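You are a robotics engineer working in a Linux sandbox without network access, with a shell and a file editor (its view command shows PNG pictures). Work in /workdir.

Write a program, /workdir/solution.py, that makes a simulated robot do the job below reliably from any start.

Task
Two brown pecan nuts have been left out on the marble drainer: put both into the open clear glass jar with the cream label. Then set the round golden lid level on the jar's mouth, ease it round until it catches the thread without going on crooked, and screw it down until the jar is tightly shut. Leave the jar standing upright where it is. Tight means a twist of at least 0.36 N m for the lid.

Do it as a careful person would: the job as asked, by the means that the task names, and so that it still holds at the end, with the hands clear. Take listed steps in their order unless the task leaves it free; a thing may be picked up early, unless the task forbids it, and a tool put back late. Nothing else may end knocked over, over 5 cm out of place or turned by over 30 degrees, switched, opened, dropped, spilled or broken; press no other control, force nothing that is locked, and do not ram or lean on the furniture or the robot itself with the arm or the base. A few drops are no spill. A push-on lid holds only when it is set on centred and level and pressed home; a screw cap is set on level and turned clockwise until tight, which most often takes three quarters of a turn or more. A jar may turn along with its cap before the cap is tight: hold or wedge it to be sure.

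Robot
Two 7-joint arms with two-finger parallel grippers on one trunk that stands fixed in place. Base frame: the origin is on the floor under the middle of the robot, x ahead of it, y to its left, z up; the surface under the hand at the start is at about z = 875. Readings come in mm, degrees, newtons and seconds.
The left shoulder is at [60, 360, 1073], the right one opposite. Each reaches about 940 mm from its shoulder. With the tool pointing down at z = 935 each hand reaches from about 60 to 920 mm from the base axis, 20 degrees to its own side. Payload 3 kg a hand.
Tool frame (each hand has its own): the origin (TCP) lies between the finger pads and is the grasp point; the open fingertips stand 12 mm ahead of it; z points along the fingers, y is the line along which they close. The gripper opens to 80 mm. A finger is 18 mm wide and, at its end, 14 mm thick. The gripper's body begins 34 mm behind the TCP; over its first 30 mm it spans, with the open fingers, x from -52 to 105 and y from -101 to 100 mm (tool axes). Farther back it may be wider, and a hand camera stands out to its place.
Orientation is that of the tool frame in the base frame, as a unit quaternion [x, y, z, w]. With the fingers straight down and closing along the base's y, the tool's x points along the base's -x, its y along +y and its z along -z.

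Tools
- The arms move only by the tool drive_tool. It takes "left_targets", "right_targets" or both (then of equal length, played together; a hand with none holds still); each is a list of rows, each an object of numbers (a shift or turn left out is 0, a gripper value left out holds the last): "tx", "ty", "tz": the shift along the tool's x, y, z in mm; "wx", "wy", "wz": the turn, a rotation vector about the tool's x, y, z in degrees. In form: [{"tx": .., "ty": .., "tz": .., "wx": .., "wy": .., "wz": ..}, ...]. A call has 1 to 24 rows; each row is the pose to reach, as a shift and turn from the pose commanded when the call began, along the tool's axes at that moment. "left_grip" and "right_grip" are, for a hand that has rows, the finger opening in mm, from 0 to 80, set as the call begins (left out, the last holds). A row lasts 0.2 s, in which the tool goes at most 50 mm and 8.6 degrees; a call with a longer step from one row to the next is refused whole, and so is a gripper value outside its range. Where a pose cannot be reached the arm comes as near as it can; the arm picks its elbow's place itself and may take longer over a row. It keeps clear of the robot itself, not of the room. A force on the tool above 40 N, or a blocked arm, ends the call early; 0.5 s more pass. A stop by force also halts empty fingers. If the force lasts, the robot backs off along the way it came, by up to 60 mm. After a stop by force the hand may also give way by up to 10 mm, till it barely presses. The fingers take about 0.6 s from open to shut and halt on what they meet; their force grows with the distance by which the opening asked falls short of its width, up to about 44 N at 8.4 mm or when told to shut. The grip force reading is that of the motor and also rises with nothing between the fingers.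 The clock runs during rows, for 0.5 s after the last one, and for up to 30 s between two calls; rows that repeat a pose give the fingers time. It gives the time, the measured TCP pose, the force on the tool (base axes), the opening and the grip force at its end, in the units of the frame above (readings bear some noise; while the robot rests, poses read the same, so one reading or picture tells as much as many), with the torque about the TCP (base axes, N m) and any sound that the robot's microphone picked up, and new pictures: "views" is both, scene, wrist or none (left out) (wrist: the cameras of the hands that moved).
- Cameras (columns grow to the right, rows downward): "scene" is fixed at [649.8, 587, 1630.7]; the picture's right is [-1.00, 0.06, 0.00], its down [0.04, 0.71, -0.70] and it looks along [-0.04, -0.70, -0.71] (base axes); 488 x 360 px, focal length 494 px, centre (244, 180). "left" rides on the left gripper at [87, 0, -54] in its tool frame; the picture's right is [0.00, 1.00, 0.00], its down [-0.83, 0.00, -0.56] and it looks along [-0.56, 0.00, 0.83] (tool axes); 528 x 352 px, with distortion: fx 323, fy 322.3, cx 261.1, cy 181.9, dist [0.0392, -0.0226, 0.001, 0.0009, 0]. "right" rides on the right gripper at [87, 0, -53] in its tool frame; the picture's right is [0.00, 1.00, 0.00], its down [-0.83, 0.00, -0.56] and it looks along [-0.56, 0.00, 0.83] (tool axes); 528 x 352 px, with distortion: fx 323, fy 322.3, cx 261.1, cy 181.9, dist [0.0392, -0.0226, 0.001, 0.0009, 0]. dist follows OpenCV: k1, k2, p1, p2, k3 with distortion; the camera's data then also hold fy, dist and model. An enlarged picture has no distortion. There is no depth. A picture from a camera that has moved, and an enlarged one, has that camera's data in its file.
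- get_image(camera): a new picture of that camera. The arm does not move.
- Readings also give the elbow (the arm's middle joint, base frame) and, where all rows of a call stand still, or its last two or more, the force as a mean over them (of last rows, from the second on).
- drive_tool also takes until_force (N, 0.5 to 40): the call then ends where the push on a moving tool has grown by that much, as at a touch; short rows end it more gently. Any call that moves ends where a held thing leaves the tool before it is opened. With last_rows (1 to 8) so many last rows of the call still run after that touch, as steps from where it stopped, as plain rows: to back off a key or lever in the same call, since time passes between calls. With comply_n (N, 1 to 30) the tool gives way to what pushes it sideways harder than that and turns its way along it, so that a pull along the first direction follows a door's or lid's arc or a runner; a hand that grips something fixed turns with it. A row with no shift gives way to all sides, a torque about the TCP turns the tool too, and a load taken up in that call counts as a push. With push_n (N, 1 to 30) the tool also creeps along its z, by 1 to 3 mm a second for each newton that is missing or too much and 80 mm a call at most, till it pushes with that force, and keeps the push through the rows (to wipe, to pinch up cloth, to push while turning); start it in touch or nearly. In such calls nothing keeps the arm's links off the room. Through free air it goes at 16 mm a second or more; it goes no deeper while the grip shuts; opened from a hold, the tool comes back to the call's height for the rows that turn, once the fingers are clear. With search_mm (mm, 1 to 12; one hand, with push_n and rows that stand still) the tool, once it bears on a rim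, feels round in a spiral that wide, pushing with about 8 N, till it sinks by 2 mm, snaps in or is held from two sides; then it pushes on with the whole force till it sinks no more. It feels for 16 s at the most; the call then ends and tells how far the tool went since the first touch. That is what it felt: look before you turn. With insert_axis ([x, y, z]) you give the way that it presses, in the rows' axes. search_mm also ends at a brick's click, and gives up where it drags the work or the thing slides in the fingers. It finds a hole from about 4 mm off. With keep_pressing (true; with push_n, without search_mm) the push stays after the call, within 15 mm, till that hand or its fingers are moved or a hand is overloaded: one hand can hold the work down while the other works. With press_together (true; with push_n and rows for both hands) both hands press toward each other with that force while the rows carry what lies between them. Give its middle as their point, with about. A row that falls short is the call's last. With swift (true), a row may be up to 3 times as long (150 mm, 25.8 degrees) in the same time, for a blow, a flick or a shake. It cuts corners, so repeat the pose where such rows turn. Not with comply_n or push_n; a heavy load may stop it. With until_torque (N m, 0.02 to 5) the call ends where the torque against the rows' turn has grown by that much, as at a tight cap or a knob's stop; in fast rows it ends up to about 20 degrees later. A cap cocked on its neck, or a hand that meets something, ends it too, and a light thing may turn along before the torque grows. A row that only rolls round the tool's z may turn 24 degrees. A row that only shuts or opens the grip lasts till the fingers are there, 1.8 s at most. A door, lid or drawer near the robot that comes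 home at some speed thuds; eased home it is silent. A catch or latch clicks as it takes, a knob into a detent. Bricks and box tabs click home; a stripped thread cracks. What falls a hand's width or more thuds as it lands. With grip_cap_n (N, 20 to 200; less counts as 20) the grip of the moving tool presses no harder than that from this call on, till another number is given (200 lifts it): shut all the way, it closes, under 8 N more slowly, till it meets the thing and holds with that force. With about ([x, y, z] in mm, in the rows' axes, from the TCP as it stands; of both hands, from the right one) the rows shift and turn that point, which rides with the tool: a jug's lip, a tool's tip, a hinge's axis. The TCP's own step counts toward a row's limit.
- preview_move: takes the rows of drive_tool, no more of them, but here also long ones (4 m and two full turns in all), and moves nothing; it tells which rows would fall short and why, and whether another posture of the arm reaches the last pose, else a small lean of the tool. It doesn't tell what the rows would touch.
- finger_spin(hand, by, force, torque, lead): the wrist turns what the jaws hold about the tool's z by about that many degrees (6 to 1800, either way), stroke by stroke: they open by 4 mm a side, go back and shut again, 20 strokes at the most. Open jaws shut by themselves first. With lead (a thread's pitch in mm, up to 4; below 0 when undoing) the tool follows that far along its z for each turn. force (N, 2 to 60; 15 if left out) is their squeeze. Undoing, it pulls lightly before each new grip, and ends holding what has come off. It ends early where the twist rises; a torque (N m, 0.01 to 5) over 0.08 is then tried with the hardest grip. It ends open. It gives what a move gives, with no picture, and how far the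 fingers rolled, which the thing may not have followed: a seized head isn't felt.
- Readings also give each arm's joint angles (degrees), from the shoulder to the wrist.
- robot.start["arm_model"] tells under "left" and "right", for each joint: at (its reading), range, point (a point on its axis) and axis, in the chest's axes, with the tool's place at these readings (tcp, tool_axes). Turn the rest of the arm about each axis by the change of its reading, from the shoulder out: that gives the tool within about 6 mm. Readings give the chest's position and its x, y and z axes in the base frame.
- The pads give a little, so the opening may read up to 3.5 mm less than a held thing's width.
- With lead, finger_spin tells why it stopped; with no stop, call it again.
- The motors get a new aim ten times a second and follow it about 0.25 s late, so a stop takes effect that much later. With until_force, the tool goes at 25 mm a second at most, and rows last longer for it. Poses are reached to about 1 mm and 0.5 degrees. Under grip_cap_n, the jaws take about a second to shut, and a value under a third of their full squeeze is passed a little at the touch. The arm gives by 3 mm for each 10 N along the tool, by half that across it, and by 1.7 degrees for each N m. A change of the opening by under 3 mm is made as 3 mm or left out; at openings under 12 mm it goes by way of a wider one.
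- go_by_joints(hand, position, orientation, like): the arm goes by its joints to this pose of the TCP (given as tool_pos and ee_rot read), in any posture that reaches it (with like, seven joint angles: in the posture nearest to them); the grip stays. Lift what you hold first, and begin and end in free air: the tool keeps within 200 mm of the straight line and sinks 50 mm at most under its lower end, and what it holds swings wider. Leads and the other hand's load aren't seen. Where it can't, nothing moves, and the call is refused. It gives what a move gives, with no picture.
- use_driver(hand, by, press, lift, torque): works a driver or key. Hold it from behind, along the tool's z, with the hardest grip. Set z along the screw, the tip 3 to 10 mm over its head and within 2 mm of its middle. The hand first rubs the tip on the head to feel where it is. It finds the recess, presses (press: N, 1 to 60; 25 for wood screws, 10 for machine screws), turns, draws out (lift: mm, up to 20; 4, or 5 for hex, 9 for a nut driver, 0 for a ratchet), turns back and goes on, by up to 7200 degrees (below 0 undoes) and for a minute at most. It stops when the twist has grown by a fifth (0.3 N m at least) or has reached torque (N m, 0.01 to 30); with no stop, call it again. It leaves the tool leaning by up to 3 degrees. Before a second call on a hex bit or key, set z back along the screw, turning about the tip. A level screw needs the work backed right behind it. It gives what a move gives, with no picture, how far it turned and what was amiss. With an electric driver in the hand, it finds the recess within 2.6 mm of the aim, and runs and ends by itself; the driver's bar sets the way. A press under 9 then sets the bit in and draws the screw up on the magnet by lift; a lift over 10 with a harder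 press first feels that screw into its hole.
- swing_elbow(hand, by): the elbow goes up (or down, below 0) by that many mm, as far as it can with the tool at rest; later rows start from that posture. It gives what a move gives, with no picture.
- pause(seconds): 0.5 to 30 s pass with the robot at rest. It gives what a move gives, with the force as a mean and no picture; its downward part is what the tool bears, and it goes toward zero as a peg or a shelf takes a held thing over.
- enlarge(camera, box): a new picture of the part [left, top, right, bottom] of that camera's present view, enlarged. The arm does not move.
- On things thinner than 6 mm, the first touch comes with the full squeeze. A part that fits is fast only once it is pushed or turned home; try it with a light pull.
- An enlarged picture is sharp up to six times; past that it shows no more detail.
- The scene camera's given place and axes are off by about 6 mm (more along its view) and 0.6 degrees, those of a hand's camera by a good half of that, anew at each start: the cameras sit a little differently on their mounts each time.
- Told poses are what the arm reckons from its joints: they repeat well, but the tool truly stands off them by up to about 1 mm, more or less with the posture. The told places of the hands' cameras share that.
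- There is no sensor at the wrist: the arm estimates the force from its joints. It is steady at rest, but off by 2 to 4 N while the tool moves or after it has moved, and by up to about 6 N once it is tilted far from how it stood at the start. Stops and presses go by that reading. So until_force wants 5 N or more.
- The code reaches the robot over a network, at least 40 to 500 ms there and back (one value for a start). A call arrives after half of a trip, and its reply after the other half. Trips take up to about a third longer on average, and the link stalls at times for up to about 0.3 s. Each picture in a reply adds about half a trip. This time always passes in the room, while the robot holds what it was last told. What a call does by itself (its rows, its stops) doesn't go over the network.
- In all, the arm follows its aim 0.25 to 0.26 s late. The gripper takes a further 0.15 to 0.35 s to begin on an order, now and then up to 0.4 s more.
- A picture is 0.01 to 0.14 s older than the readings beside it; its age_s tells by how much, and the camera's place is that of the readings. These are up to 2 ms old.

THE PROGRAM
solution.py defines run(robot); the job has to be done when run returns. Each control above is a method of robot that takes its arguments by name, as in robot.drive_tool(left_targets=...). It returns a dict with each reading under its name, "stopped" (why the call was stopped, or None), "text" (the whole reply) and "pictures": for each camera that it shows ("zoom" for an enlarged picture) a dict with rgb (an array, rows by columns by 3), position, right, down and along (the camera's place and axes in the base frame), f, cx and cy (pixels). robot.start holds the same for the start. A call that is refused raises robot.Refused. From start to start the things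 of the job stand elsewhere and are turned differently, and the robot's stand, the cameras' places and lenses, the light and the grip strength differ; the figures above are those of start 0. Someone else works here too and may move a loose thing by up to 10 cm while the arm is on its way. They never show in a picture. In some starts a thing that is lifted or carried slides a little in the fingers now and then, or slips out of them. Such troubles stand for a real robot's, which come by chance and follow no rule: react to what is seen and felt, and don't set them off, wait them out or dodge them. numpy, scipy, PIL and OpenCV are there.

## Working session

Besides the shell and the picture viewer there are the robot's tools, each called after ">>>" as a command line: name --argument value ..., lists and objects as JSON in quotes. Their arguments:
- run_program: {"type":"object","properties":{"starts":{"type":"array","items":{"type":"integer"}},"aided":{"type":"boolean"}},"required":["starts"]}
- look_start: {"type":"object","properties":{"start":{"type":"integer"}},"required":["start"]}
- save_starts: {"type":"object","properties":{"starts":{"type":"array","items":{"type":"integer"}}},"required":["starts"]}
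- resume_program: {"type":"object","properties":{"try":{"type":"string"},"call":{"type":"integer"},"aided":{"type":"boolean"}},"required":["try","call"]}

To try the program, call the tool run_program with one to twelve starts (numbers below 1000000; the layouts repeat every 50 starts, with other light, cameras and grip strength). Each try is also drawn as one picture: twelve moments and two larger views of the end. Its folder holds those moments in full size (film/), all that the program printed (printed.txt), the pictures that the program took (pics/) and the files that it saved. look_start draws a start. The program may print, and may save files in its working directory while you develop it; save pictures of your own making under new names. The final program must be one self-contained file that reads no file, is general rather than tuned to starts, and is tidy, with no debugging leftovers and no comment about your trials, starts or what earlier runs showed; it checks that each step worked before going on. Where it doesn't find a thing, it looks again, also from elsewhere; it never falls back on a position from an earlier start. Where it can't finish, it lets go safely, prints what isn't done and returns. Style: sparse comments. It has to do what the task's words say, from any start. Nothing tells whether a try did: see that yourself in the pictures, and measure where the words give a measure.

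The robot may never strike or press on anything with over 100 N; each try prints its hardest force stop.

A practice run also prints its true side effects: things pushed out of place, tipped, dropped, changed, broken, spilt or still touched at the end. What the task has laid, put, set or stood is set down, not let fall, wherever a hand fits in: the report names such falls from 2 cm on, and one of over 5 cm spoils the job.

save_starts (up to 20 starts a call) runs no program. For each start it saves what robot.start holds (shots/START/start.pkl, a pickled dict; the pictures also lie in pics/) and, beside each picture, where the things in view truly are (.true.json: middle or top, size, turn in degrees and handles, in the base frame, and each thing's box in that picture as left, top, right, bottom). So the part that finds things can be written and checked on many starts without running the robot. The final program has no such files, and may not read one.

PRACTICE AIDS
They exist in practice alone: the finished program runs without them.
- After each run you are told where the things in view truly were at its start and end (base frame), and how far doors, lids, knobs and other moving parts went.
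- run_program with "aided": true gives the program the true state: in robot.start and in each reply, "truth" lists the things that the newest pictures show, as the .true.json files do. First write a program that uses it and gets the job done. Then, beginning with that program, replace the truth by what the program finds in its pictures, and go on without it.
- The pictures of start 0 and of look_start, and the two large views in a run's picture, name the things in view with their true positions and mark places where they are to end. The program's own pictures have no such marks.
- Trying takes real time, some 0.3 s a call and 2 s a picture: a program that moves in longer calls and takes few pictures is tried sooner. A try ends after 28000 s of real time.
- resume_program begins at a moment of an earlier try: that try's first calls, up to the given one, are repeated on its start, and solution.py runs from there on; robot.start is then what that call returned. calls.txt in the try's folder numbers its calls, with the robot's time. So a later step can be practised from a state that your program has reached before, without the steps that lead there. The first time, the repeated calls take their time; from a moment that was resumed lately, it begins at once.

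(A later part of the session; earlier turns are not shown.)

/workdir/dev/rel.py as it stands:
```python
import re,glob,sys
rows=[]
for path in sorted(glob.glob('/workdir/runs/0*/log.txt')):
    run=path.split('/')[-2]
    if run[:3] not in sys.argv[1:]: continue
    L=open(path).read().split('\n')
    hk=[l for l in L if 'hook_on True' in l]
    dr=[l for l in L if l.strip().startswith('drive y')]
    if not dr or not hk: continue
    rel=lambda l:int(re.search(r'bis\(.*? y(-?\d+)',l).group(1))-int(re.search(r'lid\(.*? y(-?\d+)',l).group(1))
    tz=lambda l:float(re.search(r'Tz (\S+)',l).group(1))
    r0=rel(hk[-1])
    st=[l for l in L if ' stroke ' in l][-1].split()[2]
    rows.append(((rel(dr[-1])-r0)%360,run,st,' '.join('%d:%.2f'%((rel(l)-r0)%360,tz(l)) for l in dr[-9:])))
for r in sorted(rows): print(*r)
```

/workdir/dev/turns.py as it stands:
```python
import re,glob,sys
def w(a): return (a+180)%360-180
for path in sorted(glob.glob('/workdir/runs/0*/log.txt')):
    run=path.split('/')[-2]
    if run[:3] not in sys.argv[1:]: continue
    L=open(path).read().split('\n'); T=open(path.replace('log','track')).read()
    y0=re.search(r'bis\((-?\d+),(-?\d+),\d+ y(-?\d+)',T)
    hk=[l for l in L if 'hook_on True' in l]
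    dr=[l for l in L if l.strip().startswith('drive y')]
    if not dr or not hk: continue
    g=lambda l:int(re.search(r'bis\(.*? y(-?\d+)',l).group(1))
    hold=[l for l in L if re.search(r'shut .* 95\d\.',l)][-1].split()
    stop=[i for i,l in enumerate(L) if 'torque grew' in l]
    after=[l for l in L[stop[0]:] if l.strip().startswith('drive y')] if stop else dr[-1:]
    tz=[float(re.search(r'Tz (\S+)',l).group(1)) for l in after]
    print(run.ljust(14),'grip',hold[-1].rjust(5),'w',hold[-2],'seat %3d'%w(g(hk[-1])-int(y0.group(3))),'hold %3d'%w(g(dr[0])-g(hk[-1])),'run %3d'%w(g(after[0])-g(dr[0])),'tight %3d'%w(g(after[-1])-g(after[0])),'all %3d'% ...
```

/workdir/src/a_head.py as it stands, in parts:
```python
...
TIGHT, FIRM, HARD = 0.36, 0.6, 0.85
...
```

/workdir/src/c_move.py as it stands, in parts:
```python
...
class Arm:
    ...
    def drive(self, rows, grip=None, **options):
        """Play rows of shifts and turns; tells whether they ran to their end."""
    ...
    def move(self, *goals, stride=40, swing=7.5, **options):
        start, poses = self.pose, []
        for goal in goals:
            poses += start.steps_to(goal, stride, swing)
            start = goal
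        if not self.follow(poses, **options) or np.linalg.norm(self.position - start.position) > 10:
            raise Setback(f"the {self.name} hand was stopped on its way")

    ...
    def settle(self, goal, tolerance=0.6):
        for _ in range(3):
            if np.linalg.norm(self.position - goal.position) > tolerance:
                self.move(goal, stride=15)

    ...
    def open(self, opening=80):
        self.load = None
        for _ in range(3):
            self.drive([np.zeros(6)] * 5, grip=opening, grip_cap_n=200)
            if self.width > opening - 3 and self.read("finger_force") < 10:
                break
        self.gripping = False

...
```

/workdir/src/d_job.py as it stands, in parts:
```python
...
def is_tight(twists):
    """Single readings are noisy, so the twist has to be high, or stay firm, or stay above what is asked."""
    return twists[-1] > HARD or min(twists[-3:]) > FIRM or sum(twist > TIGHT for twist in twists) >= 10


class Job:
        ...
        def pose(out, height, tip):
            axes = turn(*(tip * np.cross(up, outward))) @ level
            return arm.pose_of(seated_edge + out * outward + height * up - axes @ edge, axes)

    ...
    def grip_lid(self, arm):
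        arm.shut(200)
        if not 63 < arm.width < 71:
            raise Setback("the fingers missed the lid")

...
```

```bash
cd /workdir; cat src/b_see.py
```

```text
# ---------------------------------------------------------------- pictures

def plane(area, z, step):
    x, y = np.meshgrid(np.arange(*area[0], step), np.arange(*area[1], step), indexing="ij")
    return np.stack([x, y, np.full(x.shape, z)], axis=-1).astype(float)


def sample(image, pixels):
    return map_coordinates(image, [pixels[..., 1], pixels[..., 0]], order=1, mode="nearest")


class View:
    """A hand camera's picture, with colour maps measured against the marble."""

    def __init__(self, picture, mount, own_parts=()):
        self.told_position = np.array(picture["position"], float)
        self.told_axes = np.array([picture[k] for k in ("right", "down", "along")], float).T
        self.focal = np.array([picture["f"], picture.get("fy", picture["f"])], float)
        self.middle = np.array([picture["cx"], picture["cy"]], float)
        self.dist = np.array(picture.get("dist", np.zeros(5)), float)
        self.size = np.array(picture["rgb"].shape[1::-1])
        self.correct(mount)
        self.hidden = np.zeros(picture["rgb"].shape[:2], np.uint8)
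        for points in own_parts:
            cv2.fillConvexPoly(self.hidden, cv2.convexHull(self.project(points).astype(np.int32)), 1)
        self.hidden = cv2.dilate(self.hidden, np.ones((9, 9)))
        log = np.log(cv2.GaussianBlur(picture["rgb"].astype(np.float32), (0, 0), 0.8) + 6)
        maps = [log[..., 0] - log[..., 1], log[..., 1] - log[..., 2], log.mean(axis=2)]
        marble = self.project(plane(((480, 760), (-200, 200)), TABLE_Z, 4))
        marble = marble[self.shows(marble)]
        self.red, self.gold, self.light = (
            m - np.median(sample(m, marble) if len(marble) > 200 else m) for m in maps)

    def correct(self, mount):
        self.position = self.told_position + self.told_axes @ mount[:3]
        self.axes = self.told_axes @ turn(*mount[3:])

    def project(self, points):
        local = (points - self.position) @ self.axes
        depth = np.maximum(local[..., 2], 1e-3)
        x, y = (np.clip(local[..., i] / depth, -1.3, 1.3) for i in (0, 1))
        k1, k2, p1, p2, k3 = self.dist
        r2 = x * x + y * y
        gain = 1 + r2 * (k1 + r2 * (k2 + r2 * k3))
        bent = [x * gain + 2 * p1 * x * y + p2 * (r2 + 2 * x * x),
                y * gain + 2 * p2 * x * y + p1 * (r2 + 2 * y * y)]
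        return np.stack(bent, axis=-1) * self.focal + self.middle

    def scale(self, points):
        return self.focal[0] / np.maximum((points - self.position) @ self.axes[:, 2], 20)

    def shows(self, pixels):
        inside = np.all((pixels >= 0) & (pixels <= self.size - 1), axis=-1)
        return inside & (sample(self.hidden, pixels) == 0)

    def from_above(self, image, points):
        pixels = self.project(points).astype(np.float32)
        return cv2.remap(image.astype(np.float32), pixels, None, cv2.INTER_LINEAR)

    def nut_colour(self):
        return (self.red > 0.13) & (self.red > 0.6 * self.gold) & (self.light < -0.25)

    def lid_colour(self):
        return (self.gold > 0.36) & (self.gold > 1.5 * self.red)


@dataclass
class Thing:
    """A nut, the lid, the jar's gold ring, or the cap (lid and ring together).

    seen is the share of the outline that was found in the picture.
    """
    kind: str
    centre: np.ndarray
    axes: np.ndarray
    seen: float = 0.0

    @property
    def yaw(self):
        return float(np.degrees(np.arctan2(self.axes[1, 0], self.axes[0, 0])))

    @property
    def normal(self):
        return self.axes[:, 2]

    def moved(self, change):
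        return replace(self, centre=self.centre + self.axes @ change[:3], axes=self.axes @ turn(*change[3:6]))

    def outline(self, eye):
        """Points of the thing, in its own frame, that make its outline for this eye."""
        eye = (eye - self.centre) @ self.axes
        around = circle(72)
        if self.kind == "ring":
            return RING_R * around
        if self.kind != "nut":
            radius, top = LID_R - LID_BEVEL, LID_H / 2 - LID_BEVEL
            foot = -top if self.kind == "lid" else TABLE_Z + RING_H - 1 - SEATED_Z
            return radius * around + np.outer(np.where(around @ eye > radius, foot, top), UP)
        eye = eye / NUT_AXES
        across = unit(np.cross(eye, [0.3, 0.5, 0.1]))
        frame = np.array([across, unit(np.cross(eye, across)), unit(eye)])
        near = 1 / np.linalg.norm(eye)
        return (np.sqrt(1 - near ** 2) * around + near * UP) @ frame * NUT_AXES


class Trace:
    """The edge pixels found within reach of a thing's expected outline."""

    def __init__(self, view, thing, reach):
        local = thing.outline(view.position)
        points = thing.centre + local @ thing.axes.T
        pixels = view.project(points)
        steps = np.roll(pixels, -1, axis=0) - np.roll(pixels, 1, axis=0)
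        normals = unit(steps[:, ::-1] * [1, -1] + 1e-9)
        normals *= np.sign(np.sum(normals * (pixels - view.project(thing.centre)), axis=1))[:, None]
        scale = view.scale(points)[:, None]
        pitch, pad = 0.25, 18
        offsets = np.arange(-reach / pitch - pad, reach / pitch + pad + 1) * pitch
        rays = pixels[:, None] + normals[:, None] * (offsets * scale)[..., None]
        profile = sample(view.red if thing.kind == "nut" else view.gold, rays)
        profile = gaussian_filter1d(profile, 3.0, axis=1)
        if thing.kind == "ring":
            inner, outer = np.roll(profile, pad, axis=1), np.roll(profile, -pad, axis=1)
            strength = profile - np.maximum(inner, outer)
            response = np.where(strength > 0.05, profile - (inner + outer) / 2, 0)
        else:
            strength = np.roll(profile, 8, axis=1) - np.roll(profile, -8, axis=1)
            response = np.roll(profile, 4, axis=1) - np.roll(profile, -4, axis=1)
        response, strength, offsets = response[:, pad:-pad], strength[:, pad:-pad], offsets[pad:-pad]
        best = np.argmax(response, axis=1)
        rows = np.arange(len(best))
        weights = np.maximum(response - 0.6 * response[rows, best][:, None], 0)
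        weights *= np.abs(offsets - offsets[best][:, None]) < 2.5
        shift = (weights @ offsets) / (weights.sum(axis=1) + 1e-9)
        good = strength[rows, best] > (0.09 if thing.kind in ("ring", "nut") else 0.2)
        good &= view.shows(rays).all(axis=1) & (best > 0) & (best < len(offsets) - 1)
        good &= np.linalg.norm(steps, axis=1) < 9 * scale[:, 0]
        self.view, self.count = view, len(local)
        self.local, self.normals, self.scale = local[good], normals[good], scale[good, 0]
        self.pixels = (pixels + normals * shift[:, None] * scale)[good]

    def misfit(self, thing):
        expected = self.view.project(thing.centre + self.local @ thing.axes.T)
        return np.sum((self.pixels - expected) * self.normals, axis=1) / self.scale


def fit(view, guess, freedom, reaches=(7, 4, 3)):
    """Fit a thing to its outline; freedom is its likely shift and turn about its own axes."""
    freedom = np.r_[freedom, {"ring": 0.1, "nut": 0.6}.get(guess.kind, 0.3)]
    state = np.zeros(7)
    for reach in reaches:
        trace = Trace(view, guess.moved(state * freedom), reach)
        if len(trace.local) < 10:
            return replace(guess, seen=0.0)

        def misfit(x):
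            return trace.misfit(guess.moved(x * freedom)) - x[6] * freedom[6]

        state = least_squares(lambda x: np.r_[soften(misfit(x) / 0.6), x], state, max_nfev=12).x
    seen = np.sum(np.abs(misfit(state)) < 0.6 + 0.7 / trace.scale) / trace.count
    return replace(guess.moved(state * freedom), seen=seen)


def soften(errors):
    return np.sign(errors) * np.sqrt(2 * np.log1p(errors ** 2 / 2))


def peaks(score, points, count, spacing):
    score = score.copy()
    for _ in range(count):
        index = np.unravel_index(np.argmax(score), score.shape)
        yield score[index], points[index]
        score[np.linalg.norm(points - points[index], axis=-1) < spacing] = -np.inf


def around(centre, radius):
    return [(c - radius, c + radius) for c in centre[:2]]


def find_ring(view, area):
    step = 1.5
    points = plane(area, TABLE_Z + RING_H, step)
    gold = cv2.GaussianBlur(view.from_above(view.gold, points), (0, 0), 0.7)

    def at(offset):
        return np.roll(gold, -np.round(offset[:2] / step).astype(int), axis=(0, 1))

    score = sum(np.clip(at(RING_R * e) - np.maximum(at(25 * e), at(39.5 * e)), -0.05, 0.2)
                for e in circle(24)) / 24
    rings = [fit(view, Thing("ring", point, np.eye(3)), [8, 8, 2, 1, 1, 0])
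             for value, point in peaks(score, points, 2, 20) if value > 0.04]
    return max((r for r in rings if r.seen > 0.55), key=lambda r: r.seen, default=None)


def find_lid(view, area):
    step = 2.0
    points = plane(area, TABLE_Z + LID_H / 2, step)
    colour = view.from_above(view.lid_colour(), points)
    radii = np.linalg.norm(plane(((-54, 55), (-54, 55)), 0, step), axis=-1)
    inside, outside = radii < 31, (radii > 44) & (radii < 54)
    score = cv2.filter2D(colour, -1, inside / inside.sum() - outside / outside.sum())
    lids = [fit(view, Thing("lid", point, np.eye(3)), [8, 8, 1, 0.5, 0.5, 0], (10, 5, 3))
            for value, point in peaks(score, points, 2, 30) if value > 0.45]
    return max((lid for lid in lids if lid.seen > 0.45), key=lambda lid: lid.seen, default=None)


def find_cap(view, area):
    """The lid on the jar, found by the far half of its top."""
    step = 2.0
    points = plane(area, SEATED_Z + LID_H / 2, step)
    colour = view.from_above(view.lid_colour(), points)
    offsets = plane(((-46, 47), (-46, 47)), 0, step)
    radii = np.linalg.norm(offsets, axis=-1)
    inside = radii < 32
    outside = (radii > 36) & (radii < 46) & (offsets @ unit(at_height(view.axes[:, 2], 0)) > -5)
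    score = cv2.filter2D(colour, -1, inside / inside.sum() - outside / outside.sum())
    caps = [fit(view, Thing("cap", at_height(point, SEATED_Z), np.eye(3)), [6, 6, 1, 0.3, 0.3, 0], (6, 4, 2))
            for value, point in peaks(score, points, 2, 15) if value > 0.45]
    return max((cap for cap in caps if cap.seen > 0.5), key=lambda cap: cap.seen, default=None)


def find_nuts(view, area):
    step = 1.5
    points = plane(area, TABLE_Z + NUT_AXES[2], step)
    colour = (view.from_above(view.nut_colour(), points) > 0.5).astype(np.uint8)
    count, labels = cv2.connectedComponents(cv2.morphologyEx(colour, cv2.MORPH_OPEN, np.ones((3, 3))))
    nuts = []
    for label in range(1, count):
        blob = points[labels == label]
        steepness = unit(view.position - blob.mean(axis=0))[2]
        if not 250 < len(blob) * step ** 2 < 1900 or steepness < 0.42:
            continue
        length = np.linalg.eigh(np.cov(blob[:, :2].T))[1][:, 1]
        yaw = np.degrees(np.arctan2(length[1], length[0]))
        nut = max((fit(view, Thing("nut", blob.mean(axis=0), turn(0, 0, yaw + extra)),
                       [8, 8, 0.5, 0, 0, 40]) for extra in (0, 60, -60)), key=lambda n: n.seen)
        if nut.seen > 0.66:
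            nuts.append(nut)
    return nuts


def find_cloth_corner(view):
    step = 2.0
    points = plane(((600, 950), (-400, 300)), TABLE_Z + 2, step)
    blue = (view.red + view.gold < -0.25) & (view.light < 0.15) & (view.hidden == 0)
    blue = (view.from_above(blue, points) > 0.5).astype(np.uint8)
    count, labels = cv2.connectedComponents(cv2.morphologyEx(blue, cv2.MORPH_OPEN, np.ones((3, 3))))
    if count < 2:
        return None
    cloth = labels == 1 + np.argmax(np.bincount(labels.ravel())[1:])
    columns = np.flatnonzero(cloth.any(axis=0))
    front = points[np.argmax(cloth[:, columns], axis=0), columns]
    if not 240 < len(columns) * step < 300:
        return None
    end = front[-1, 1]
    return np.array([np.median(front[:, 0]) - 9.5, end - 259, 0.0])


def calibrate(views, ring):
    """Find a camera's true mount, and the ring's pose, from views of the ring from several sides."""
    freedom = np.array([3, 3, 3, 0.3, 0.3, 0.3, 10, 10, 0.3, 1.5, 1.5, 0])
    ring = Thing("ring", np.r_[ring.centre[:2], TABLE_Z + RING_H], np.eye(3))
    state = np.zeros(12)

    def apply(x):
        for view in views:
            view.correct(x[:6] * freedom[:6])
        return ring.moved(x[6:] * freedom[6:])

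    def misfit(x):
        moved = apply(x)
        return np.concatenate([trace.misfit(moved) for trace in traces])

    traces = [Trace(view, find_ring(view, around(ring.centre, 70)) or ring, 3) for view in views]
    state = least_squares(lambda x: np.r_[misfit(x), x], state).x
    state = least_squares(lambda x: np.r_[soften(misfit(x) / 0.6), x], state).x
    seen = np.sum(np.abs(misfit(state)) < 0.9) / sum(trace.count for trace in traces)
    return state[:6] * freedom[:6], replace(apply(state), seen=seen)
```

```bash
cd /workdir; python3 dev/turns.py 040 038 037; python3 dev/rel.py 040; tail -150 runs/039_start20/calls.txt | cut -c1-220 | awk 'NR<5 || NR%6==0'
```

```text
037_start111   grip  36.2 w 79.0 seat   0 hold   4 run   1 tight  -2 all   3 -0.08 0.25 0.25 0.34 0.37 0.48 0.46 0.50 0.57 0.60
037_start113   grip  21.0 w 79.0 seat   0 hold  -6 run   0 tight  -3 all  -9 -0.28 0.33 0.19 0.37 0.45 0.53 0.53
037_start115   grip  23.6 w 78.9 seat   0 hold   1 run   0 tight  -2 all  -1 -0.12 0.00 -0.10 -0.14 -0.14 -0.18 -0.13 -0.15 -0.18 -0.18 -0.13 -0.13 -0.19 -0.08 -0.13 0.01 -0.12 -0.07 -0.40 0.20 0.38 0.32 0.35 0.49 0.38 0.65 0.67
037_start116   grip  39.8 w 79.0 seat   0 hold  -6 run   0 tight  -1 all  -7 0.05 0.22 0.31 0.46 0.45 0.54 0.60 0.70 0.66
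037_start117   grip  30.9 w 78.1 seat   0 hold   2 run   0 tight  -1 all   1 -0.09 0.31 0.31 0.45 0.60 0.63 0.70
037_start118   grip  33.9 w 79.2 seat   0 hold  -7 run   0 tight -13 all -20 -0.35 0.37 0.58 0.51 0.53 0.50 0.63 0.52 0.51 0.46 -0.27 0.49 0.98 0.98
037_start119   grip  22.2 w 79.4 seat   0 hold  -4 run   0 tight  -3 all  -7 -0.33 -0.32 -0.27 -0.29 -0.35 -0.20 -0.20 -0.30 -0.22 -0.06 -0.24 -0.14 -0.09 -0.25 -0.15 0.01 -0.41 0.23 0.02 0.36 0.43 0.24 0.33 0.64 0.76
037_start150   grip  42.0 w 78.9 seat   0 hold   4 run   0 tight  -1 all   3 0.02 0.34 0.37 0.56 0.54 0.62 0.60 0.67 0.80 0.78
038_start151   grip  30.8 w 78.0 seat   0 hold  -4 run   0 tight  -2 all  -6 -0.21 -0.13 -0.13 -0.12 -0.02 -0.02 -0.04 -0.03 -0.03 -0.05 -0.13 -0.07 -0.10 -0.25 -0.23 -0.18 -0.19 -0.19 -0.03 -0.24 -0.25 -0.23 -0.22 -0.15 -0.24 -0.16 -0.15 -0.19 -0.20 -0.23 -0.09 -0.01 -0.14 -0.11 -0.02 -0.06 -0.16 -0.03 -0.07 -0.10 -0.19 -0.13 -0.04 0.05 0.00 -0.04 -0.15 -0.33 0.26 0.27 0.37 0.40 0.38 0.50 0.56 0.65 0.58
038_start152   grip  37.1 w 77.5 seat   1 hold  -1 run   1 tight  -2 all  -1 -0.16 0.33 0.34 0.47 0.47 0.59 0.66 0.68 0.74
038_start153   grip  28.6 w 78.8 seat   0 hold   0 run   0 tight  -2 all  -2 0.07 0.09 0.07 0.11 0.14 0.19 0.14 0.16 0.10 0.19 0.16 0.13 0.28 0.17 0.13 0.17 0.14 0.02 0.01 0.06 0.03 0.02 -0.05 -0.05 -0.02 -0.08 -0.09 -0.08 -0.07 -0.03 0.00 -0.03 0.06 0.01 0.09 0.01 -0.01 -0.07 -0.04 0.00 0.04 0.09 0.34 0.30 0.43 0.51 0.50 0.59 0.55 0.71 0.65 0.62
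038_start154   grip  40.4 w 79.1 seat   0 hold   4 run   0 tight  -1 all   3 -0.07 -0.10 0.10 0.07 -0.02 0.04 -0.09 -0.12 -0.08 0.00 0.06 0.06 0.08 -0.07 -0.07 -0.07 -0.04 0.03 -0.08 -0.24 0.09 0.33 0.30 0.28 0.40 0.46 0.50 0.66 0.61 0.68
038_start155   grip  32.1 w 77.4 seat   1 hold  -1 run   0 tight  -1 all  -1 -0.14 0.30 0.33 0.43 0.23 0.52 0.44 0.46 0.62 0.69 0.84
038_start156   grip  28.5 w 77.0 seat   0 hold   0 run   0 tight  -2 all  -2 -0.30 0.19 0.25 0.46 0.44 0.46 0.53 0.43 0.50 0.77 0.67 0.45 0.58
038_start157   grip  37.5 w 77.5 seat   0 hold   0 run   0 tight  -1 all  -1 0.00 0.04 0.08 0.11 -0.02 -0.02 -0.09 -0.06 0.05 0.24 0.05 0.08 0.03 0.10 0.02 -0.12 -0.14 0.07 -0.02 -0.06 -0.04 -0.09 -0.04 0.01 0.10 0.00 -0.04 0.05 -0.13 0.01 -0.08 0.05 -0.13 0.22 0.29 0.35 0.33 0.45 0.47 0.64 0.53 0.71 0.76 0.70
038_start158   grip  23.0 w 77.7 seat   0 hold   0 run   0 tight  -1 all  -1 -0.20 0.27 0.24 0.40 0.29 0.43 0.42 0.47 0.54 0.58 0.60
038_start163   grip  43.1 w 79.1 seat   0 hold   2 run   0 tight  -1 all   1 -0.19 0.15 0.31 0.31 0.29 0.23 0.41 0.44 0.49 0.57 0.67 0.63
038_start165   grip  37.2 w 78.8 seat   0 hold  -1 run   0 tight  -1 all  -2 -0.31 0.18 0.37 0.37 0.55 0.47 0.57 0.60 0.69 0.63
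038_start168   grip  23.2 w 78.9 seat   0 hold   1 run   1 tight  -2 all   0 -0.25 0.26 0.39 0.30 0.35 0.45 0.47 0.47 0.61 0.62 0.70
038_start169   grip  34.2 w 79.3 seat   0 hold  -2 run   0 tight  -2 all  -4 -0.27 0.23 0.27 0.30 0.33 0.45 0.40 0.43 0.39 0.22 0.33 0.53 0.52
040_start20    grip  27.1 w 79.0 seat   0 hold   3 run   0 tight  -2 all   1 -0.02 0.09 0.19 -0.07 -0.06 0.06 0.16 0.13 0.00 0.05 -0.01 -0.06 -0.14 -0.06 -0.16 -0.22 0.34 0.49 0.53 0.48 0.46 0.60 0.48 0.63 0.40 0.78 0.80 0.86
040_start25    grip  21.8 w 77.5 seat  -1 hold   1 run   0 tight  -2 all  -2 -0.22 0.35 0.54 0.50 0.57 0.63 0.53 0.60 0.72 1.02
040_start26    grip  41.1 w 77.3 seat   0 hold  -1 run   0 tight  -1 all  -2 -0.20 0.27 0.37 0.45 0.58 0.53 0.56 0.61 0.64 0.68
266 040_start26 0.68 251:0.27 253:0.37 255:0.45 256:0.58 258:0.53 260:0.56 262:0.61 264:0.64 266:0.68
270 040_start20 0.69 262:0.48 263:0.46 263:0.60 265:0.48 267:0.63 269:0.40 271:0.78 271:0.80 270:0.86
270 040_start25 0.92 257:0.35 259:0.54 261:0.50 262:0.57 264:0.63 266:0.53 268:0.60 270:0.72 270:1.02
26 57.8 s drive_tool
27 60.6 s drive_tool
28 64.0 s drive_tool
29 66.7 s drive_tool
31 69.1 s get_image
37 78.0 s drive_tool
43 90.1 s get_image
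49 100.6 s drive_tool
55 114.1 s drive_tool
61 122.8 s drive_tool
67 135.2 s drive_tool
73 150.5 s drive_tool
79 158.8 s drive_tool
85 169.7 s drive_tool
91 183.3 s drive_tool
97 197.4 s drive_tool
103 206.1 s drive_tool
109 217.6 s drive_tool
115 226.2 s drive_tool
121 234.8 s drive_tool
127 243.4 s drive_tool
133 255.7 s drive_tool
139 265.6 s drive_tool
145 274.2 s drive_tool
151 282.8 s drive_tool
157 291.4 s drive_tool
163 300.8 s drive_tool
169 311.3 s drive_tool
175 325.9 s get_image
```

```bash
cd /workdir; for s in 20 25 26; do echo == $s; grep -n -E "drive y|stroke|shut|torque" runs/040_start$s/log.txt | cut -c1-170 | tail -45; done
```

```text
== 20
14:   shut right [ 677.8 -125.3  891.9] 21.3 17.6
24:   shut left [684.3 184.  890.6] 21.3 16.8
33:   shut right [699.5 -18.7 890.1] 67.3 26.7
48:   shut left [ 547.5 -103.6  955.1] 79.0 27.1
50:   shut right [ 556.1 -102.7  988. ] 67.3 26.8
51:   #102 t=210.5 drive_tool ['stopped in row 11 (right hand): the torque grew by the amount asked; the commanded pose is now the measured on']
52:   drive y170 F [1.4 2.2 2. ] Tz -0.02 other -0.03 lid(556,-103,982 y-128 t0) bis(556,-103,929 y-84 t0)
53:   drive y168 F [0.7 3.9 0.1] Tz 0.09 other -0.16 lid(556,-103,982 y-129 t0) bis(556,-103,929 y-84 t0)
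54:   drive y166 F [-1.1 -0.1  3.9] Tz 0.19 other -0.12 lid(556,-103,982 y-131 t0) bis(556,-103,929 y-84 t0)
55:   drive y164 F [0.4 2.4 1.4] Tz -0.07 other -0.14 lid(556,-103,981 y-133 t0) bis(556,-103,929 y-84 t0)
56:   drive y162 F [-0.2  1.2  0.9] Tz -0.06 other -0.13 lid(556,-103,981 y-135 t0) bis(556,-103,929 y-84 t0)
57:   drive y160 F [-0.1  0.1  2.5] Tz 0.06 other -0.13 lid(556,-103,981 y-138 t0) bis(556,-103,929 y-84 t0)
58:   drive y158 F [0.9 1.6 1.7] Tz 0.16 other -0.12 lid(556,-103,981 y-140 t0) bis(556,-103,929 y-84 t0)
59:   drive y156 F [0.8 1.4 1.6] Tz 0.13 other -0.15 lid(556,-103,981 y-142 t0) bis(556,-103,929 y-84 t0)
60:   drive y154 F [0.4 0.9 3.1] Tz 0.00 other -0.15 lid(556,-103,981 y-143 t0) bis(556,-103,929 y-84 t0)
61:   drive y152 F [ 1.8  1.6 -0.2] Tz 0.05 other -0.17 lid(556,-103,981 y-145 t0) bis(556,-103,929 y-84 t0)
62:   drive y150 F [1.1 1.  1.5] Tz -0.01 other -0.14 lid(556,-103,981 y-147 t0) bis(556,-103,929 y-84 t0)
63:   drive y148 F [-0.1  0.2  2.4] Tz -0.06 other -0.13 lid(556,-103,981 y-149 t0) bis(556,-103,929 y-84 t0)
64:   drive y146 F [2.  0.  3.4] Tz -0.14 other -0.15 lid(556,-103,981 y-151 t0) bis(556,-103,929 y-84 t0)
65:   stroke twist -0.02 turned 65 [ 556.2 -103.3  987.5] lid(556,-103,981 y-151 t0) bis(556,-103,929 y-84 t0)
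66:   shut right [ 556.  -102.9  987.3] 66.5 27.3
67:   drive y144 F [ 2.4 -1.7  5.6] Tz -0.06 other -0.05 lid(556,-103,981 y141 t0) bis(556,-103,929 y-84 t0)
68:   stroke twist -0.02 turned 133 [ 555.7 -103.   986.7] lid(556,-103,981 y141 t0) bis(556,-103,929 y-84 t0)
69:   shut right [ 555.8 -102.5  986.7] 67.3 26.8
70:   drive y144 F [ 1.7 -2.2  5.6] Tz -0.16 other -0.10 lid(556,-103,980 y74 t0) bis(556,-103,929 y-84 t0)
71:   stroke twist -0.02 turned 200 [ 555.9 -102.8  986.1] lid(556,-103,980 y74 t0) bis(556,-103,929 y-84 t0)
72:   shut right [ 555.8 -102.9  985. ] 67.3 27.1
73:   #128 t=269.7 drive_tool ['stopped in row 14 (right hand): the torque grew by the amount asked; the commanded pose is now the measured on']
74:   drive y155 F [-0.2  3.1  0.3] Tz -0.22 other 0.22 lid(556,-103,979 y17 t0) bis(556,-103,929 y-84 t0)
75:   drive y154 F [0.  0.7 1.2] Tz 0.34 other -0.23 lid(556,-103,979 y16 t0) bis(556,-103,929 y-85 t0)
76:   drive y152 F [-0.1  1.8  1.9] Tz 0.49 other -0.43 lid(556,-103,979 y15 t0) bis(556,-103,929 y-85 t0)
77:   drive y150 F [ 1.  -0.3  1.9] Tz 0.53 other -0.47 lid(556,-103,979 y13 t0) bis(556,-103,929 y-85 t0)
78:   drive y148 F [0.1 2.1 1.3] Tz 0.48 other -0.47 lid(556,-103,979 y11 t0) bis(556,-103,929 y-85 t0)
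79:   drive y146 F [0.2 1.  0.7] Tz 0.46 other -0.49 lid(556,-103,979 y10 t0) bis(556,-103,929 y-85 t0)
80:   stroke twist 0.36 turned 265 [ 556.  -102.8  984.4] lid(556,-103,979 y10 t0) bis(556,-103,929 y-85 t0)
81:   shut right [ 556.  -102.5  984.8] 66.9 27.0
82:   drive y210 F [0.  1.2 0.3] Tz 0.60 other -0.63 lid(556,-103,979 y10 t0) bis(556,-103,929 y-85 t0)
83:   drive y209 F [ 0.6 -0.2  2.1] Tz 0.48 other -0.70 lid(556,-103,979 y8 t0) bis(556,-103,929 y-85 t0)
84:   drive y207 F [ 0.7 -1.1 -0.4] Tz 0.63 other -0.66 lid(556,-103,979 y6 t0) bis(556,-103,929 y-85 t0)
85:   drive y205 F [ 2.1 -0.5  0.5] Tz 0.40 other -0.60 lid(556,-103,979 y4 t0) bis(556,-103,929 y-85 t0)
86:   drive y203 F [0.  0.9 1.6] Tz 0.78 other -0.71 lid(556,-103,979 y2 t0) bis(556,-103,929 y-85 t0)
87:   drive y201 F [-0.2  0.8  1.4] Tz 0.80 other -0.90 lid(556,-103,979 y1 t0) bis(556,-103,929 y-86 t0)
88:   drive y199 F [0.8 0.6 2.7] Tz 0.86 other -0.79 lid(556,-103,979 y2 t0) bis(556,-103,929 y-86 t0)
89:   stroke twist 0.69 turned 278 [ 555.6 -102.9  984.8] lid(556,-103,979 y2 t0) bis(556,-103,929 y-86 t0)
== 25
14:   shut right [ 659.6 -164.8  890.2] 21.2 22.0
25:   shut left [704.6 146.  892.1] 21.2 21.9
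34:   shut right [649.7  30.3 889.8] 67.4 22.1
50:   shut left [522.7 -48.6 954.9] 77.5 21.8
52:   shut right [530.7 -48.1 988.3] 67.2 22.5
53:   drive y144 F [0.7 0.6 5.6] Tz -0.07 other -0.45 lid(532,-48,981 y-158 t0) bis(532,-48,929 y-48 t0)
54:   stroke twist 0.00 turned 72 [530.9 -46.9 987.6] lid(532,-48,981 y-158 t0) bis(532,-48,929 y-48 t0)
55:   shut right [531.  -47.8 987.3] 67.4 21.9
56:   drive y144 F [1.2 1.1 5.2] Tz -0.04 other -0.48 lid(532,-48,980 y130 t0) bis(532,-48,929 y-48 t0)
57:   stroke twist 0.00 turned 143 [531.1 -47.1 986.4] lid(532,-48,980 y130 t0) bis(532,-48,929 y-48 t0)
58:   shut right [531.1 -47.7 986.7] 67.2 22.2
59:   drive y144 F [ 1.1 -1.7  3.5] Tz -0.05 other -0.59 lid(532,-48,980 y59 t0) bis(532,-48,929 y-48 t0)
60:   stroke twist 0.00 turned 215 [531.  -47.1 985.9] lid(532,-48,980 y59 t0) bis(532,-48,929 y-48 t0)
61:   shut right [531.2 -47.9 985.4] 66.8 21.3
62:   #118 t=266.3 drive_tool ['stopped in row 11 (right hand): the torque grew by the amount asked; the commanded pose is now the measured on']
63:   drive y170 F [-0.4  1.   1. ] Tz -0.22 other -0.31 lid(532,-48,979 y16 t0) bis(532,-47,929 y-48 t0)
64:   drive y169 F [ 0.2 -1.1  0. ] Tz 0.35 other -0.84 lid(532,-48,979 y15 t0) bis(532,-48,929 y-49 t0)
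65:   drive y168 F [-0.7 -0.7 -0.1] Tz 0.54 other -1.03 lid(531,-48,979 y13 t0) bis(531,-48,929 y-49 t0)
66:   drive y166 F [-0.1 -0.2 -0.4] Tz 0.50 other -1.04 lid(531,-48,979 y11 t0) bis(532,-48,929 y-49 t0)
67:   drive y164 F [ 0.8  0.  -0.9] Tz 0.57 other -1.09 lid(532,-48,979 y10 t0) bis(532,-48,929 y-49 t0)
68:   drive y162 F [ 0.  -0.6 -1.2] Tz 0.63 other -1.13 lid(531,-48,979 y8 t0) bis(531,-48,929 y-49 t0)
69:   drive y160 F [ 0.7 -0.8 -1.4] Tz 0.53 other -1.15 lid(531,-48,979 y6 t0) bis(531,-48,929 y-49 t0)
70:   drive y158 F [ 1.1  0.4 -0.2] Tz 0.60 other -1.12 lid(531,-48,979 y4 t0) bis(531,-48,929 y-49 t0)
71:   drive y156 F [ 0.2 -0.7 -0.3] Tz 0.72 other -1.18 lid(531,-48,979 y2 t0) bis(531,-48,929 y-49 t0)
72:   drive y154 F [ 0.8 -1.9 -0.3] Tz 1.02 other -1.48 lid(531,-48,979 y1 t0) bis(531,-48,929 y-50 t0)
73:   stroke twist 0.92 turned 276 [531.1 -47.7 984.4] lid(531,-48,979 y1 t0) bis(531,-48,929 y-50 t0)
== 26
14:   shut right [630.9 -63.  890.4] 21.2 18.8
24:   shut left [572.4 285.  890.2] 21.2 19.5
33:   shut left [649.2  30.3 889.5] 67.2 41.2
48:   shut right [541.2  83.8 954.3] 77.3 41.1
50:   shut left [547.4  84.4 988.2] 66.3 40.6
51:   drive y-213 F [2.1 2.6 6.7] Tz 0.03 other -0.15 lid(547,84,981 y-162 t0) bis(547,84,929 y77 t0)
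52:   stroke twist 0.00 turned 69 [547.3  84.6 987.4] lid(547,84,981 y-162 t0) bis(547,84,929 y77 t0)
53:   shut left [547.6  84.6 987. ] 67.1 41.5
54:   drive y-214 F [ 2.1 -0.6  3.2] Tz 0.02 other -0.30 lid(547,84,980 y129 t0) bis(547,84,929 y77 t0)
55:   stroke twist 0.00 turned 139 [547.8  84.4 986.2] lid(547,84,980 y129 t0) bis(547,84,929 y77 t0)
56:   shut left [547.5  84.1 986.1] 67.2 41.4
57:   drive y-214 F [0.  3.1 6.4] Tz 0.03 other -0.34 lid(547,84,980 y59 t0) bis(547,84,929 y77 t0)
58:   stroke twist 0.00 turned 209 [547.7  83.9 985.3] lid(547,84,980 y59 t0) bis(547,84,929 y77 t0)
59:   shut left [547.8  84.6 985.4] 66.3 41.1
60:   #118 t=224.2 drive_tool ['stopped in row 11 (left hand): the torque grew by the amount asked; the commanded pose is now the measured one']
61:   drive y-188 F [-0.4  1.4 -0.1] Tz -0.20 other 0.00 lid(547,84,979 y16 t0) bis(547,84,929 y77 t0)
62:   drive y-189 F [-1.2  1.3  0.3] Tz 0.27 other -0.44 lid(547,84,979 y15 t0) bis(547,84,929 y76 t0)
63:   drive y-190 F [0.1 1.4 1.1] Tz 0.37 other -0.52 lid(547,84,979 y13 t0) bis(547,84,929 y76 t0)
64:   drive y-192 F [-0.5  2.1  2. ] Tz 0.45 other -0.57 lid(547,84,979 y11 t0) bis(547,84,929 y76 t0)
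65:   drive y-194 F [0.4 1.2 1.6] Tz 0.58 other -0.61 lid(547,84,979 y10 t0) bis(547,84,929 y76 t0)
66:   drive y-196 F [-0.2 -0.3  0.4] Tz 0.53 other -0.63 lid(547,84,979 y8 t0) bis(547,84,929 y76 t0)
67:   drive y-198 F [-1.   0.3 -0.2] Tz 0.56 other -0.64 lid(547,84,979 y6 t0) bis(547,84,929 y76 t0)
68:   drive y-200 F [-1.  -0.3  0.1] Tz 0.61 other -0.74 lid(547,84,979 y4 t0) bis(547,84,929 y76 t0)
69:   drive y-202 F [-0.7  3.   0.9] Tz 0.64 other -0.76 lid(547,84,979 y2 t0) bis(547,84,929 y76 t0)
70:   drive y-204 F [-0.6  1.4 -0.5] Tz 0.68 other -0.85 lid(547,84,979 y0 t0) bis(547,84,929 y76 t0)
71:   stroke twist 0.68 turned 269 [547.8  83.9 984.6] lid(547,84,979 y0 t0) bis(547,84,929 y76 t0)
```

```bash
cd /workdir; sed -n '88,175p' runs/039_start20/calls.txt | awk '{printf "%s:%s:%s ", $1, $2, substr($4,1,2)} END {print ""}'; cat build.sh; ls dev; sed -n 1,60p dev/e23.py
```

```text
88:175.4:ge 89:176.8:dr 90:178.1:dr 91:183.3:dr 92:183.6:ge 93:186.8:dr 94:187.2:ge 95:189.7:dr 96:192.5:dr 97:197.4:dr 98:199.2:dr 99:201.1:dr 100:201.4:ge 101:203.7:dr 102:204.9:dr 103:206.1:dr 104:208.1:dr 105:210.9:dr 106:213.2:dr 107:214.7:dr 108:216.1:dr 109:217.6:dr 110:219.0:dr 111:220.5:dr 112:221.9:dr 113:223.4:dr 114:224.8:dr 115:226.2:dr 116:227.7:dr 117:229.1:dr 118:230.5:dr 119:231.9:dr 120:233.4:dr 121:234.8:dr 122:236.2:dr 123:237.7:dr 124:239.1:dr 125:240.5:dr 126:242.0:dr 127:243.4:dr 128:244.8:dr 129:247.0:dr 130:248.5:dr 131:249.9:dr 132:252.9:dr 133:255.7:dr 134:258.5:dr 135:259.9:dr 136:261.3:dr 137:262.7:dr 138:264.2:dr 139:265.6:dr 140:267.0:dr 141:268.5:dr 142:269.9:dr 143:271.4:dr 144:272.8:dr 145:274.2:dr 146:275.7:dr 147:277.1:dr 148:278.5:dr 149:280.0:dr 150:281.4:dr 151:282.8:dr 152:284.3:dr 153:285.7:dr 154:287.1:dr 155:288.5:dr 156:290.0:dr 157:291.4:dr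 158:292.9:dr 159:294.3:dr 160:295.8:dr 161:297.2:dr 162:299.4:dr 163:300.8:dr 164:302.3:dr 165:303.7:dr 166:305.1:dr 167:308.1:dr 168:309.6:dr 169:311.3:dr 170:316.4:dr 171:318.4:go 172:320.3:dr 173:323.9:dr 174:325.6:dr 175:325.9:ge 
#!/bin/bash
cd /workdir
if [ "$1" = dev ]; then cat src/*.py dev/harness.py $2 > solution.py; else cat src/*.py > solution.py; fi
python3 -m py_compile solution.py && rm -rf __pycache__
base.py
cam.py
collect.py
data.py
disturb.py
e1.py
e10.py
e11.py
e12.py
e13.py
e14.py
e15.py
e16.py
e17.py
e18.py
e19.py
e2.py
e20.py
e21.py
e22.py
e23.py
e3.py
e4.py
e5.py
e6.py
e7.py
e8.py
e9.py
harness.py
jarmoves.py
kin.py
last.sh
mont.py
offline.py
rel.py
shots.py
slides.py
solution_v039.py
src_v1
sub.py
turns.py

# Mimic a slip: open the jaws during a lift without telling the program.
_main = run
def body(robot):
    seed = int(abs(robot.start['left_tool_pos'][0] * 10 + robot.start['right_tool_pos'][1] * 70))
    rng = np.random.default_rng(seed)
    used = set()
    _rise = Job.rise
    def rise(self, arm):
        if arm.load and arm.load not in used and arm.position[2] < 920:
            used.add(arm.load)
            h = rng.uniform(15, 130)
            arm.move(arm.pose.back(h), stride=20)
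            load, arm.load = arm.load, None
            arm.drive([np.zeros(6)] * 6, grip=min(80, arm.width + 10))
            arm.drive([np.zeros(6)] * 6, grip=0)
            arm.load = load
            print('Spoil dropped', load, round(h), _brief(self.link, 'lid', 'pecan nut'))
        return _rise(self, arm)
    Job.rise = rise
    _run(robot)
def run(robot): _main(robot, body)
```

```bash
cd /workdir; cat > dev/e24.py <<'EOF'

_main = run
def body(robot):
    job = Job(robot)
    holder, arm = job.arms if job.arms[0].sideways else job.arms[::-1]
    print('Arm', arm.name, arm.position, arm.width, 'holder', holder.width, round(arm.pose.yaw))
    grasp = arm.pose
    twists = [0.0]
    for _ in range(3):
        job.grip_lid(arm)
        start, rest = arm.pose.yaw, arm.twist
        print('Rest %.2f holder %.2f' % (rest, holder.twist))
        rows = [[0, 0, 0, 0, 0, part] for part in np.linspace(0, 72, 17)[1:]]
        text = []
        if max(twists[-2:]) > TIGHT or not arm.drive(rows, push_n=6, until_torque=0.3):
            for _ in range(int(72 + arm.pose.yaw - start) // 2):
                arm.drive([[0, 0, 0, 0, 0, 2]] * 3)
                twists.append(arm.twist - rest)
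                text.append('%.2f/%.2f' % (arm.twist, holder.twist))
                if is_tight(twists):
                    break
        for i in range(0, len(text), 16): print('Steps', *text[i:i+16])
        print('Turned', round(start - arm.pose.yaw), is_tight(twists))
        a, b = arm.twist, holder.twist
        arm.open()
        print('Loaded %.2f %.2f released %.2f %.2f' % (a, b, arm.twist, holder.twist))
        if is_tight(twists): break
        arm.move(grasp); arm.settle(grasp, 1.0)
def run(robot): _main(robot, body)
EOF
./build.sh dev dev/e24.py
```

```text
(no output)
```

>>> resume_program --try "039_start20" --call 104

```text
start 20: the program ran to its end; ended at 378 s after 108 calls; force stops 0; side effects: biscuit jar is still touched; picture: runs/041_start20/film.png
truly, at the start (base frame, mm): pecan nut middle [679.0, -128.0, 887.0], turned -78.0 degrees; biscuit jar middle [553.0, -105.0, 929.0], turned -87.0 degrees; pecan nut middle [683.0, 184.0, 887.0], turned 37.0 degrees; spare wall tap middle [839.0, 56.0, 1162.0], turned to 0.0 degrees (shut 0.0, open 120.0); dish sponge middle [848.0, 185.0, 913.0]; front right pan grate middle [515.0, 539.0, 886.0], turned -90.0 degrees; front right burner cap middle [515.0, 539.0, 887.0], turned -90.0 degrees; lid middle [700.0, -20.0, 882.0], turned -90.0 degrees; front right burner knob middle [370.0, 497.0, 878.0], turned to 0.0 degrees (shut 0.0, open 160.0); sponge caddy middle [855.0, 175.0, 896.0], turned -86.0 degrees
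truly, at the end (base frame, mm): pecan nut middle [568.0, -106.0, 890.0], turned -87.0 degrees; biscuit jar middle [555.0, -104.0, 929.0], turned -87.0 degrees; pecan nut middle [540.0, -113.0, 894.0], turned -110.0 degrees; lid middle [555.0, -104.0, 980.0], turned 56.0 degrees; blue sink cloth middle [855.0, -66.0, 877.0], its own corners [[816.0, 69.0, 876.0], [796.0, -190.0, 876.0], [800.0, -191.0, 878.0], [826.0, 65.0, 881.0]], 51% lying open; spare wall tap middle [839.0, 56.0, 1162.0], turned to 0.0 degrees (shut 0.0, open 120.0); dish soap bottle middle [904.0, 71.0, 967.0], turned -80.0 degrees; dish sponge middle [848.0, 185.0, 913.0]; sponge caddy middle [855.0, 175.0, 896.0], turned -86.0 degrees
truly, parts that move: spare wall tap turns from 0 (shut) to 120 (open) degrees: 0 at the start, 0 to 0 on the way, 0 at the end; front right burner knob turns from 0 (shut) to 160 (open) degrees: 0 at the start, 0 to 0 on the way, 0 at the end; oven lamp switch turns from 0 (shut) to 30 (open) degrees: -0 at the start, -0 to -0 on the way, -0 at the end
Arm right [ 554.9 -103.4  988.2] 80.2 holder 79.4 211
Rest -0.12 holder 0.02
Steps 0.01/-0.01 0.16/-0.01 0.12/0.00 0.06/0.00 0.06/-0.02 0.00/0.00 0.12/-0.01 -0.08/-0.01 0.05/0.00 -0.01/0.00 0.00/-0.03 0.07/-0.02 0.04/-0.01 0.08/-0.02 0.09/-0.02 -0.04/-0.03
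Steps 0.05/0.01 0.10/-0.02 0.16/-0.04 0.08/-0.04 0.20/-0.04 0.17/-0.05 0.10/-0.04 0.11/-0.02 0.05/-0.02 0.27/-0.04 0.18/-0.02
Turned 71 False
Loaded 0.18 -0.02 released -0.22 0.05
Rest 0.00 holder 0.08
Steps 0.16/0.01 -0.02/0.10 -0.09/0.05 -0.03/0.05 0.00/0.08 -0.02/0.05 0.02/0.07 0.03/0.05 0.11/0.08 0.11/0.09 -0.04/0.11 0.08/0.12 0.17/0.11 -0.20/0.12 0.05/0.12 0.11/0.14
Steps 0.13/0.12 0.01/0.14 0.06/0.12 0.04/0.10 -0.03/0.15 -0.09/0.12 0.05/0.12 0.03/0.12 -0.02/0.11 0.04/0.12 0.01/0.12 -0.01/0.16 0.15/0.16 0.06/0.18 -0.06/0.17 0.07/0.18
Steps -0.02/0.17 0.13/0.14 0.12/0.17 -0.08/0.10
Turned 72 False
Loaded -0.08 0.10 released -0.16 0.10
Rest -0.20 holder 0.05
Steps 0.08/0.01 -0.12/0.01 0.05/0.00 0.15/-0.01 0.06/0.01 0.10/-0.01 0.02/0.02 0.05/-0.03 0.07/0.00 0.03/-0.01 -0.10/-0.03 -0.04/-0.01 -0.08/-0.02 0.11/-0.01 -0.11/-0.01 0.05/0.01
Steps 0.10/0.00 0.03/0.00 -0.06/0.02 0.02/0.01 0.05/0.01 -0.01/-0.02 0.20/0.01 -0.05/0.03 -0.05/0.02 0.02/0.01 -0.09/0.04 0.12/-0.03 -0.11/-0.18 -0.04/-0.27 0.04/-0.19 0.09/-0.18
Turned 71 False
Loaded 0.09 -0.18 released -0.14 -0.13
seat tries 0 cpu 0.4 wall 513
```

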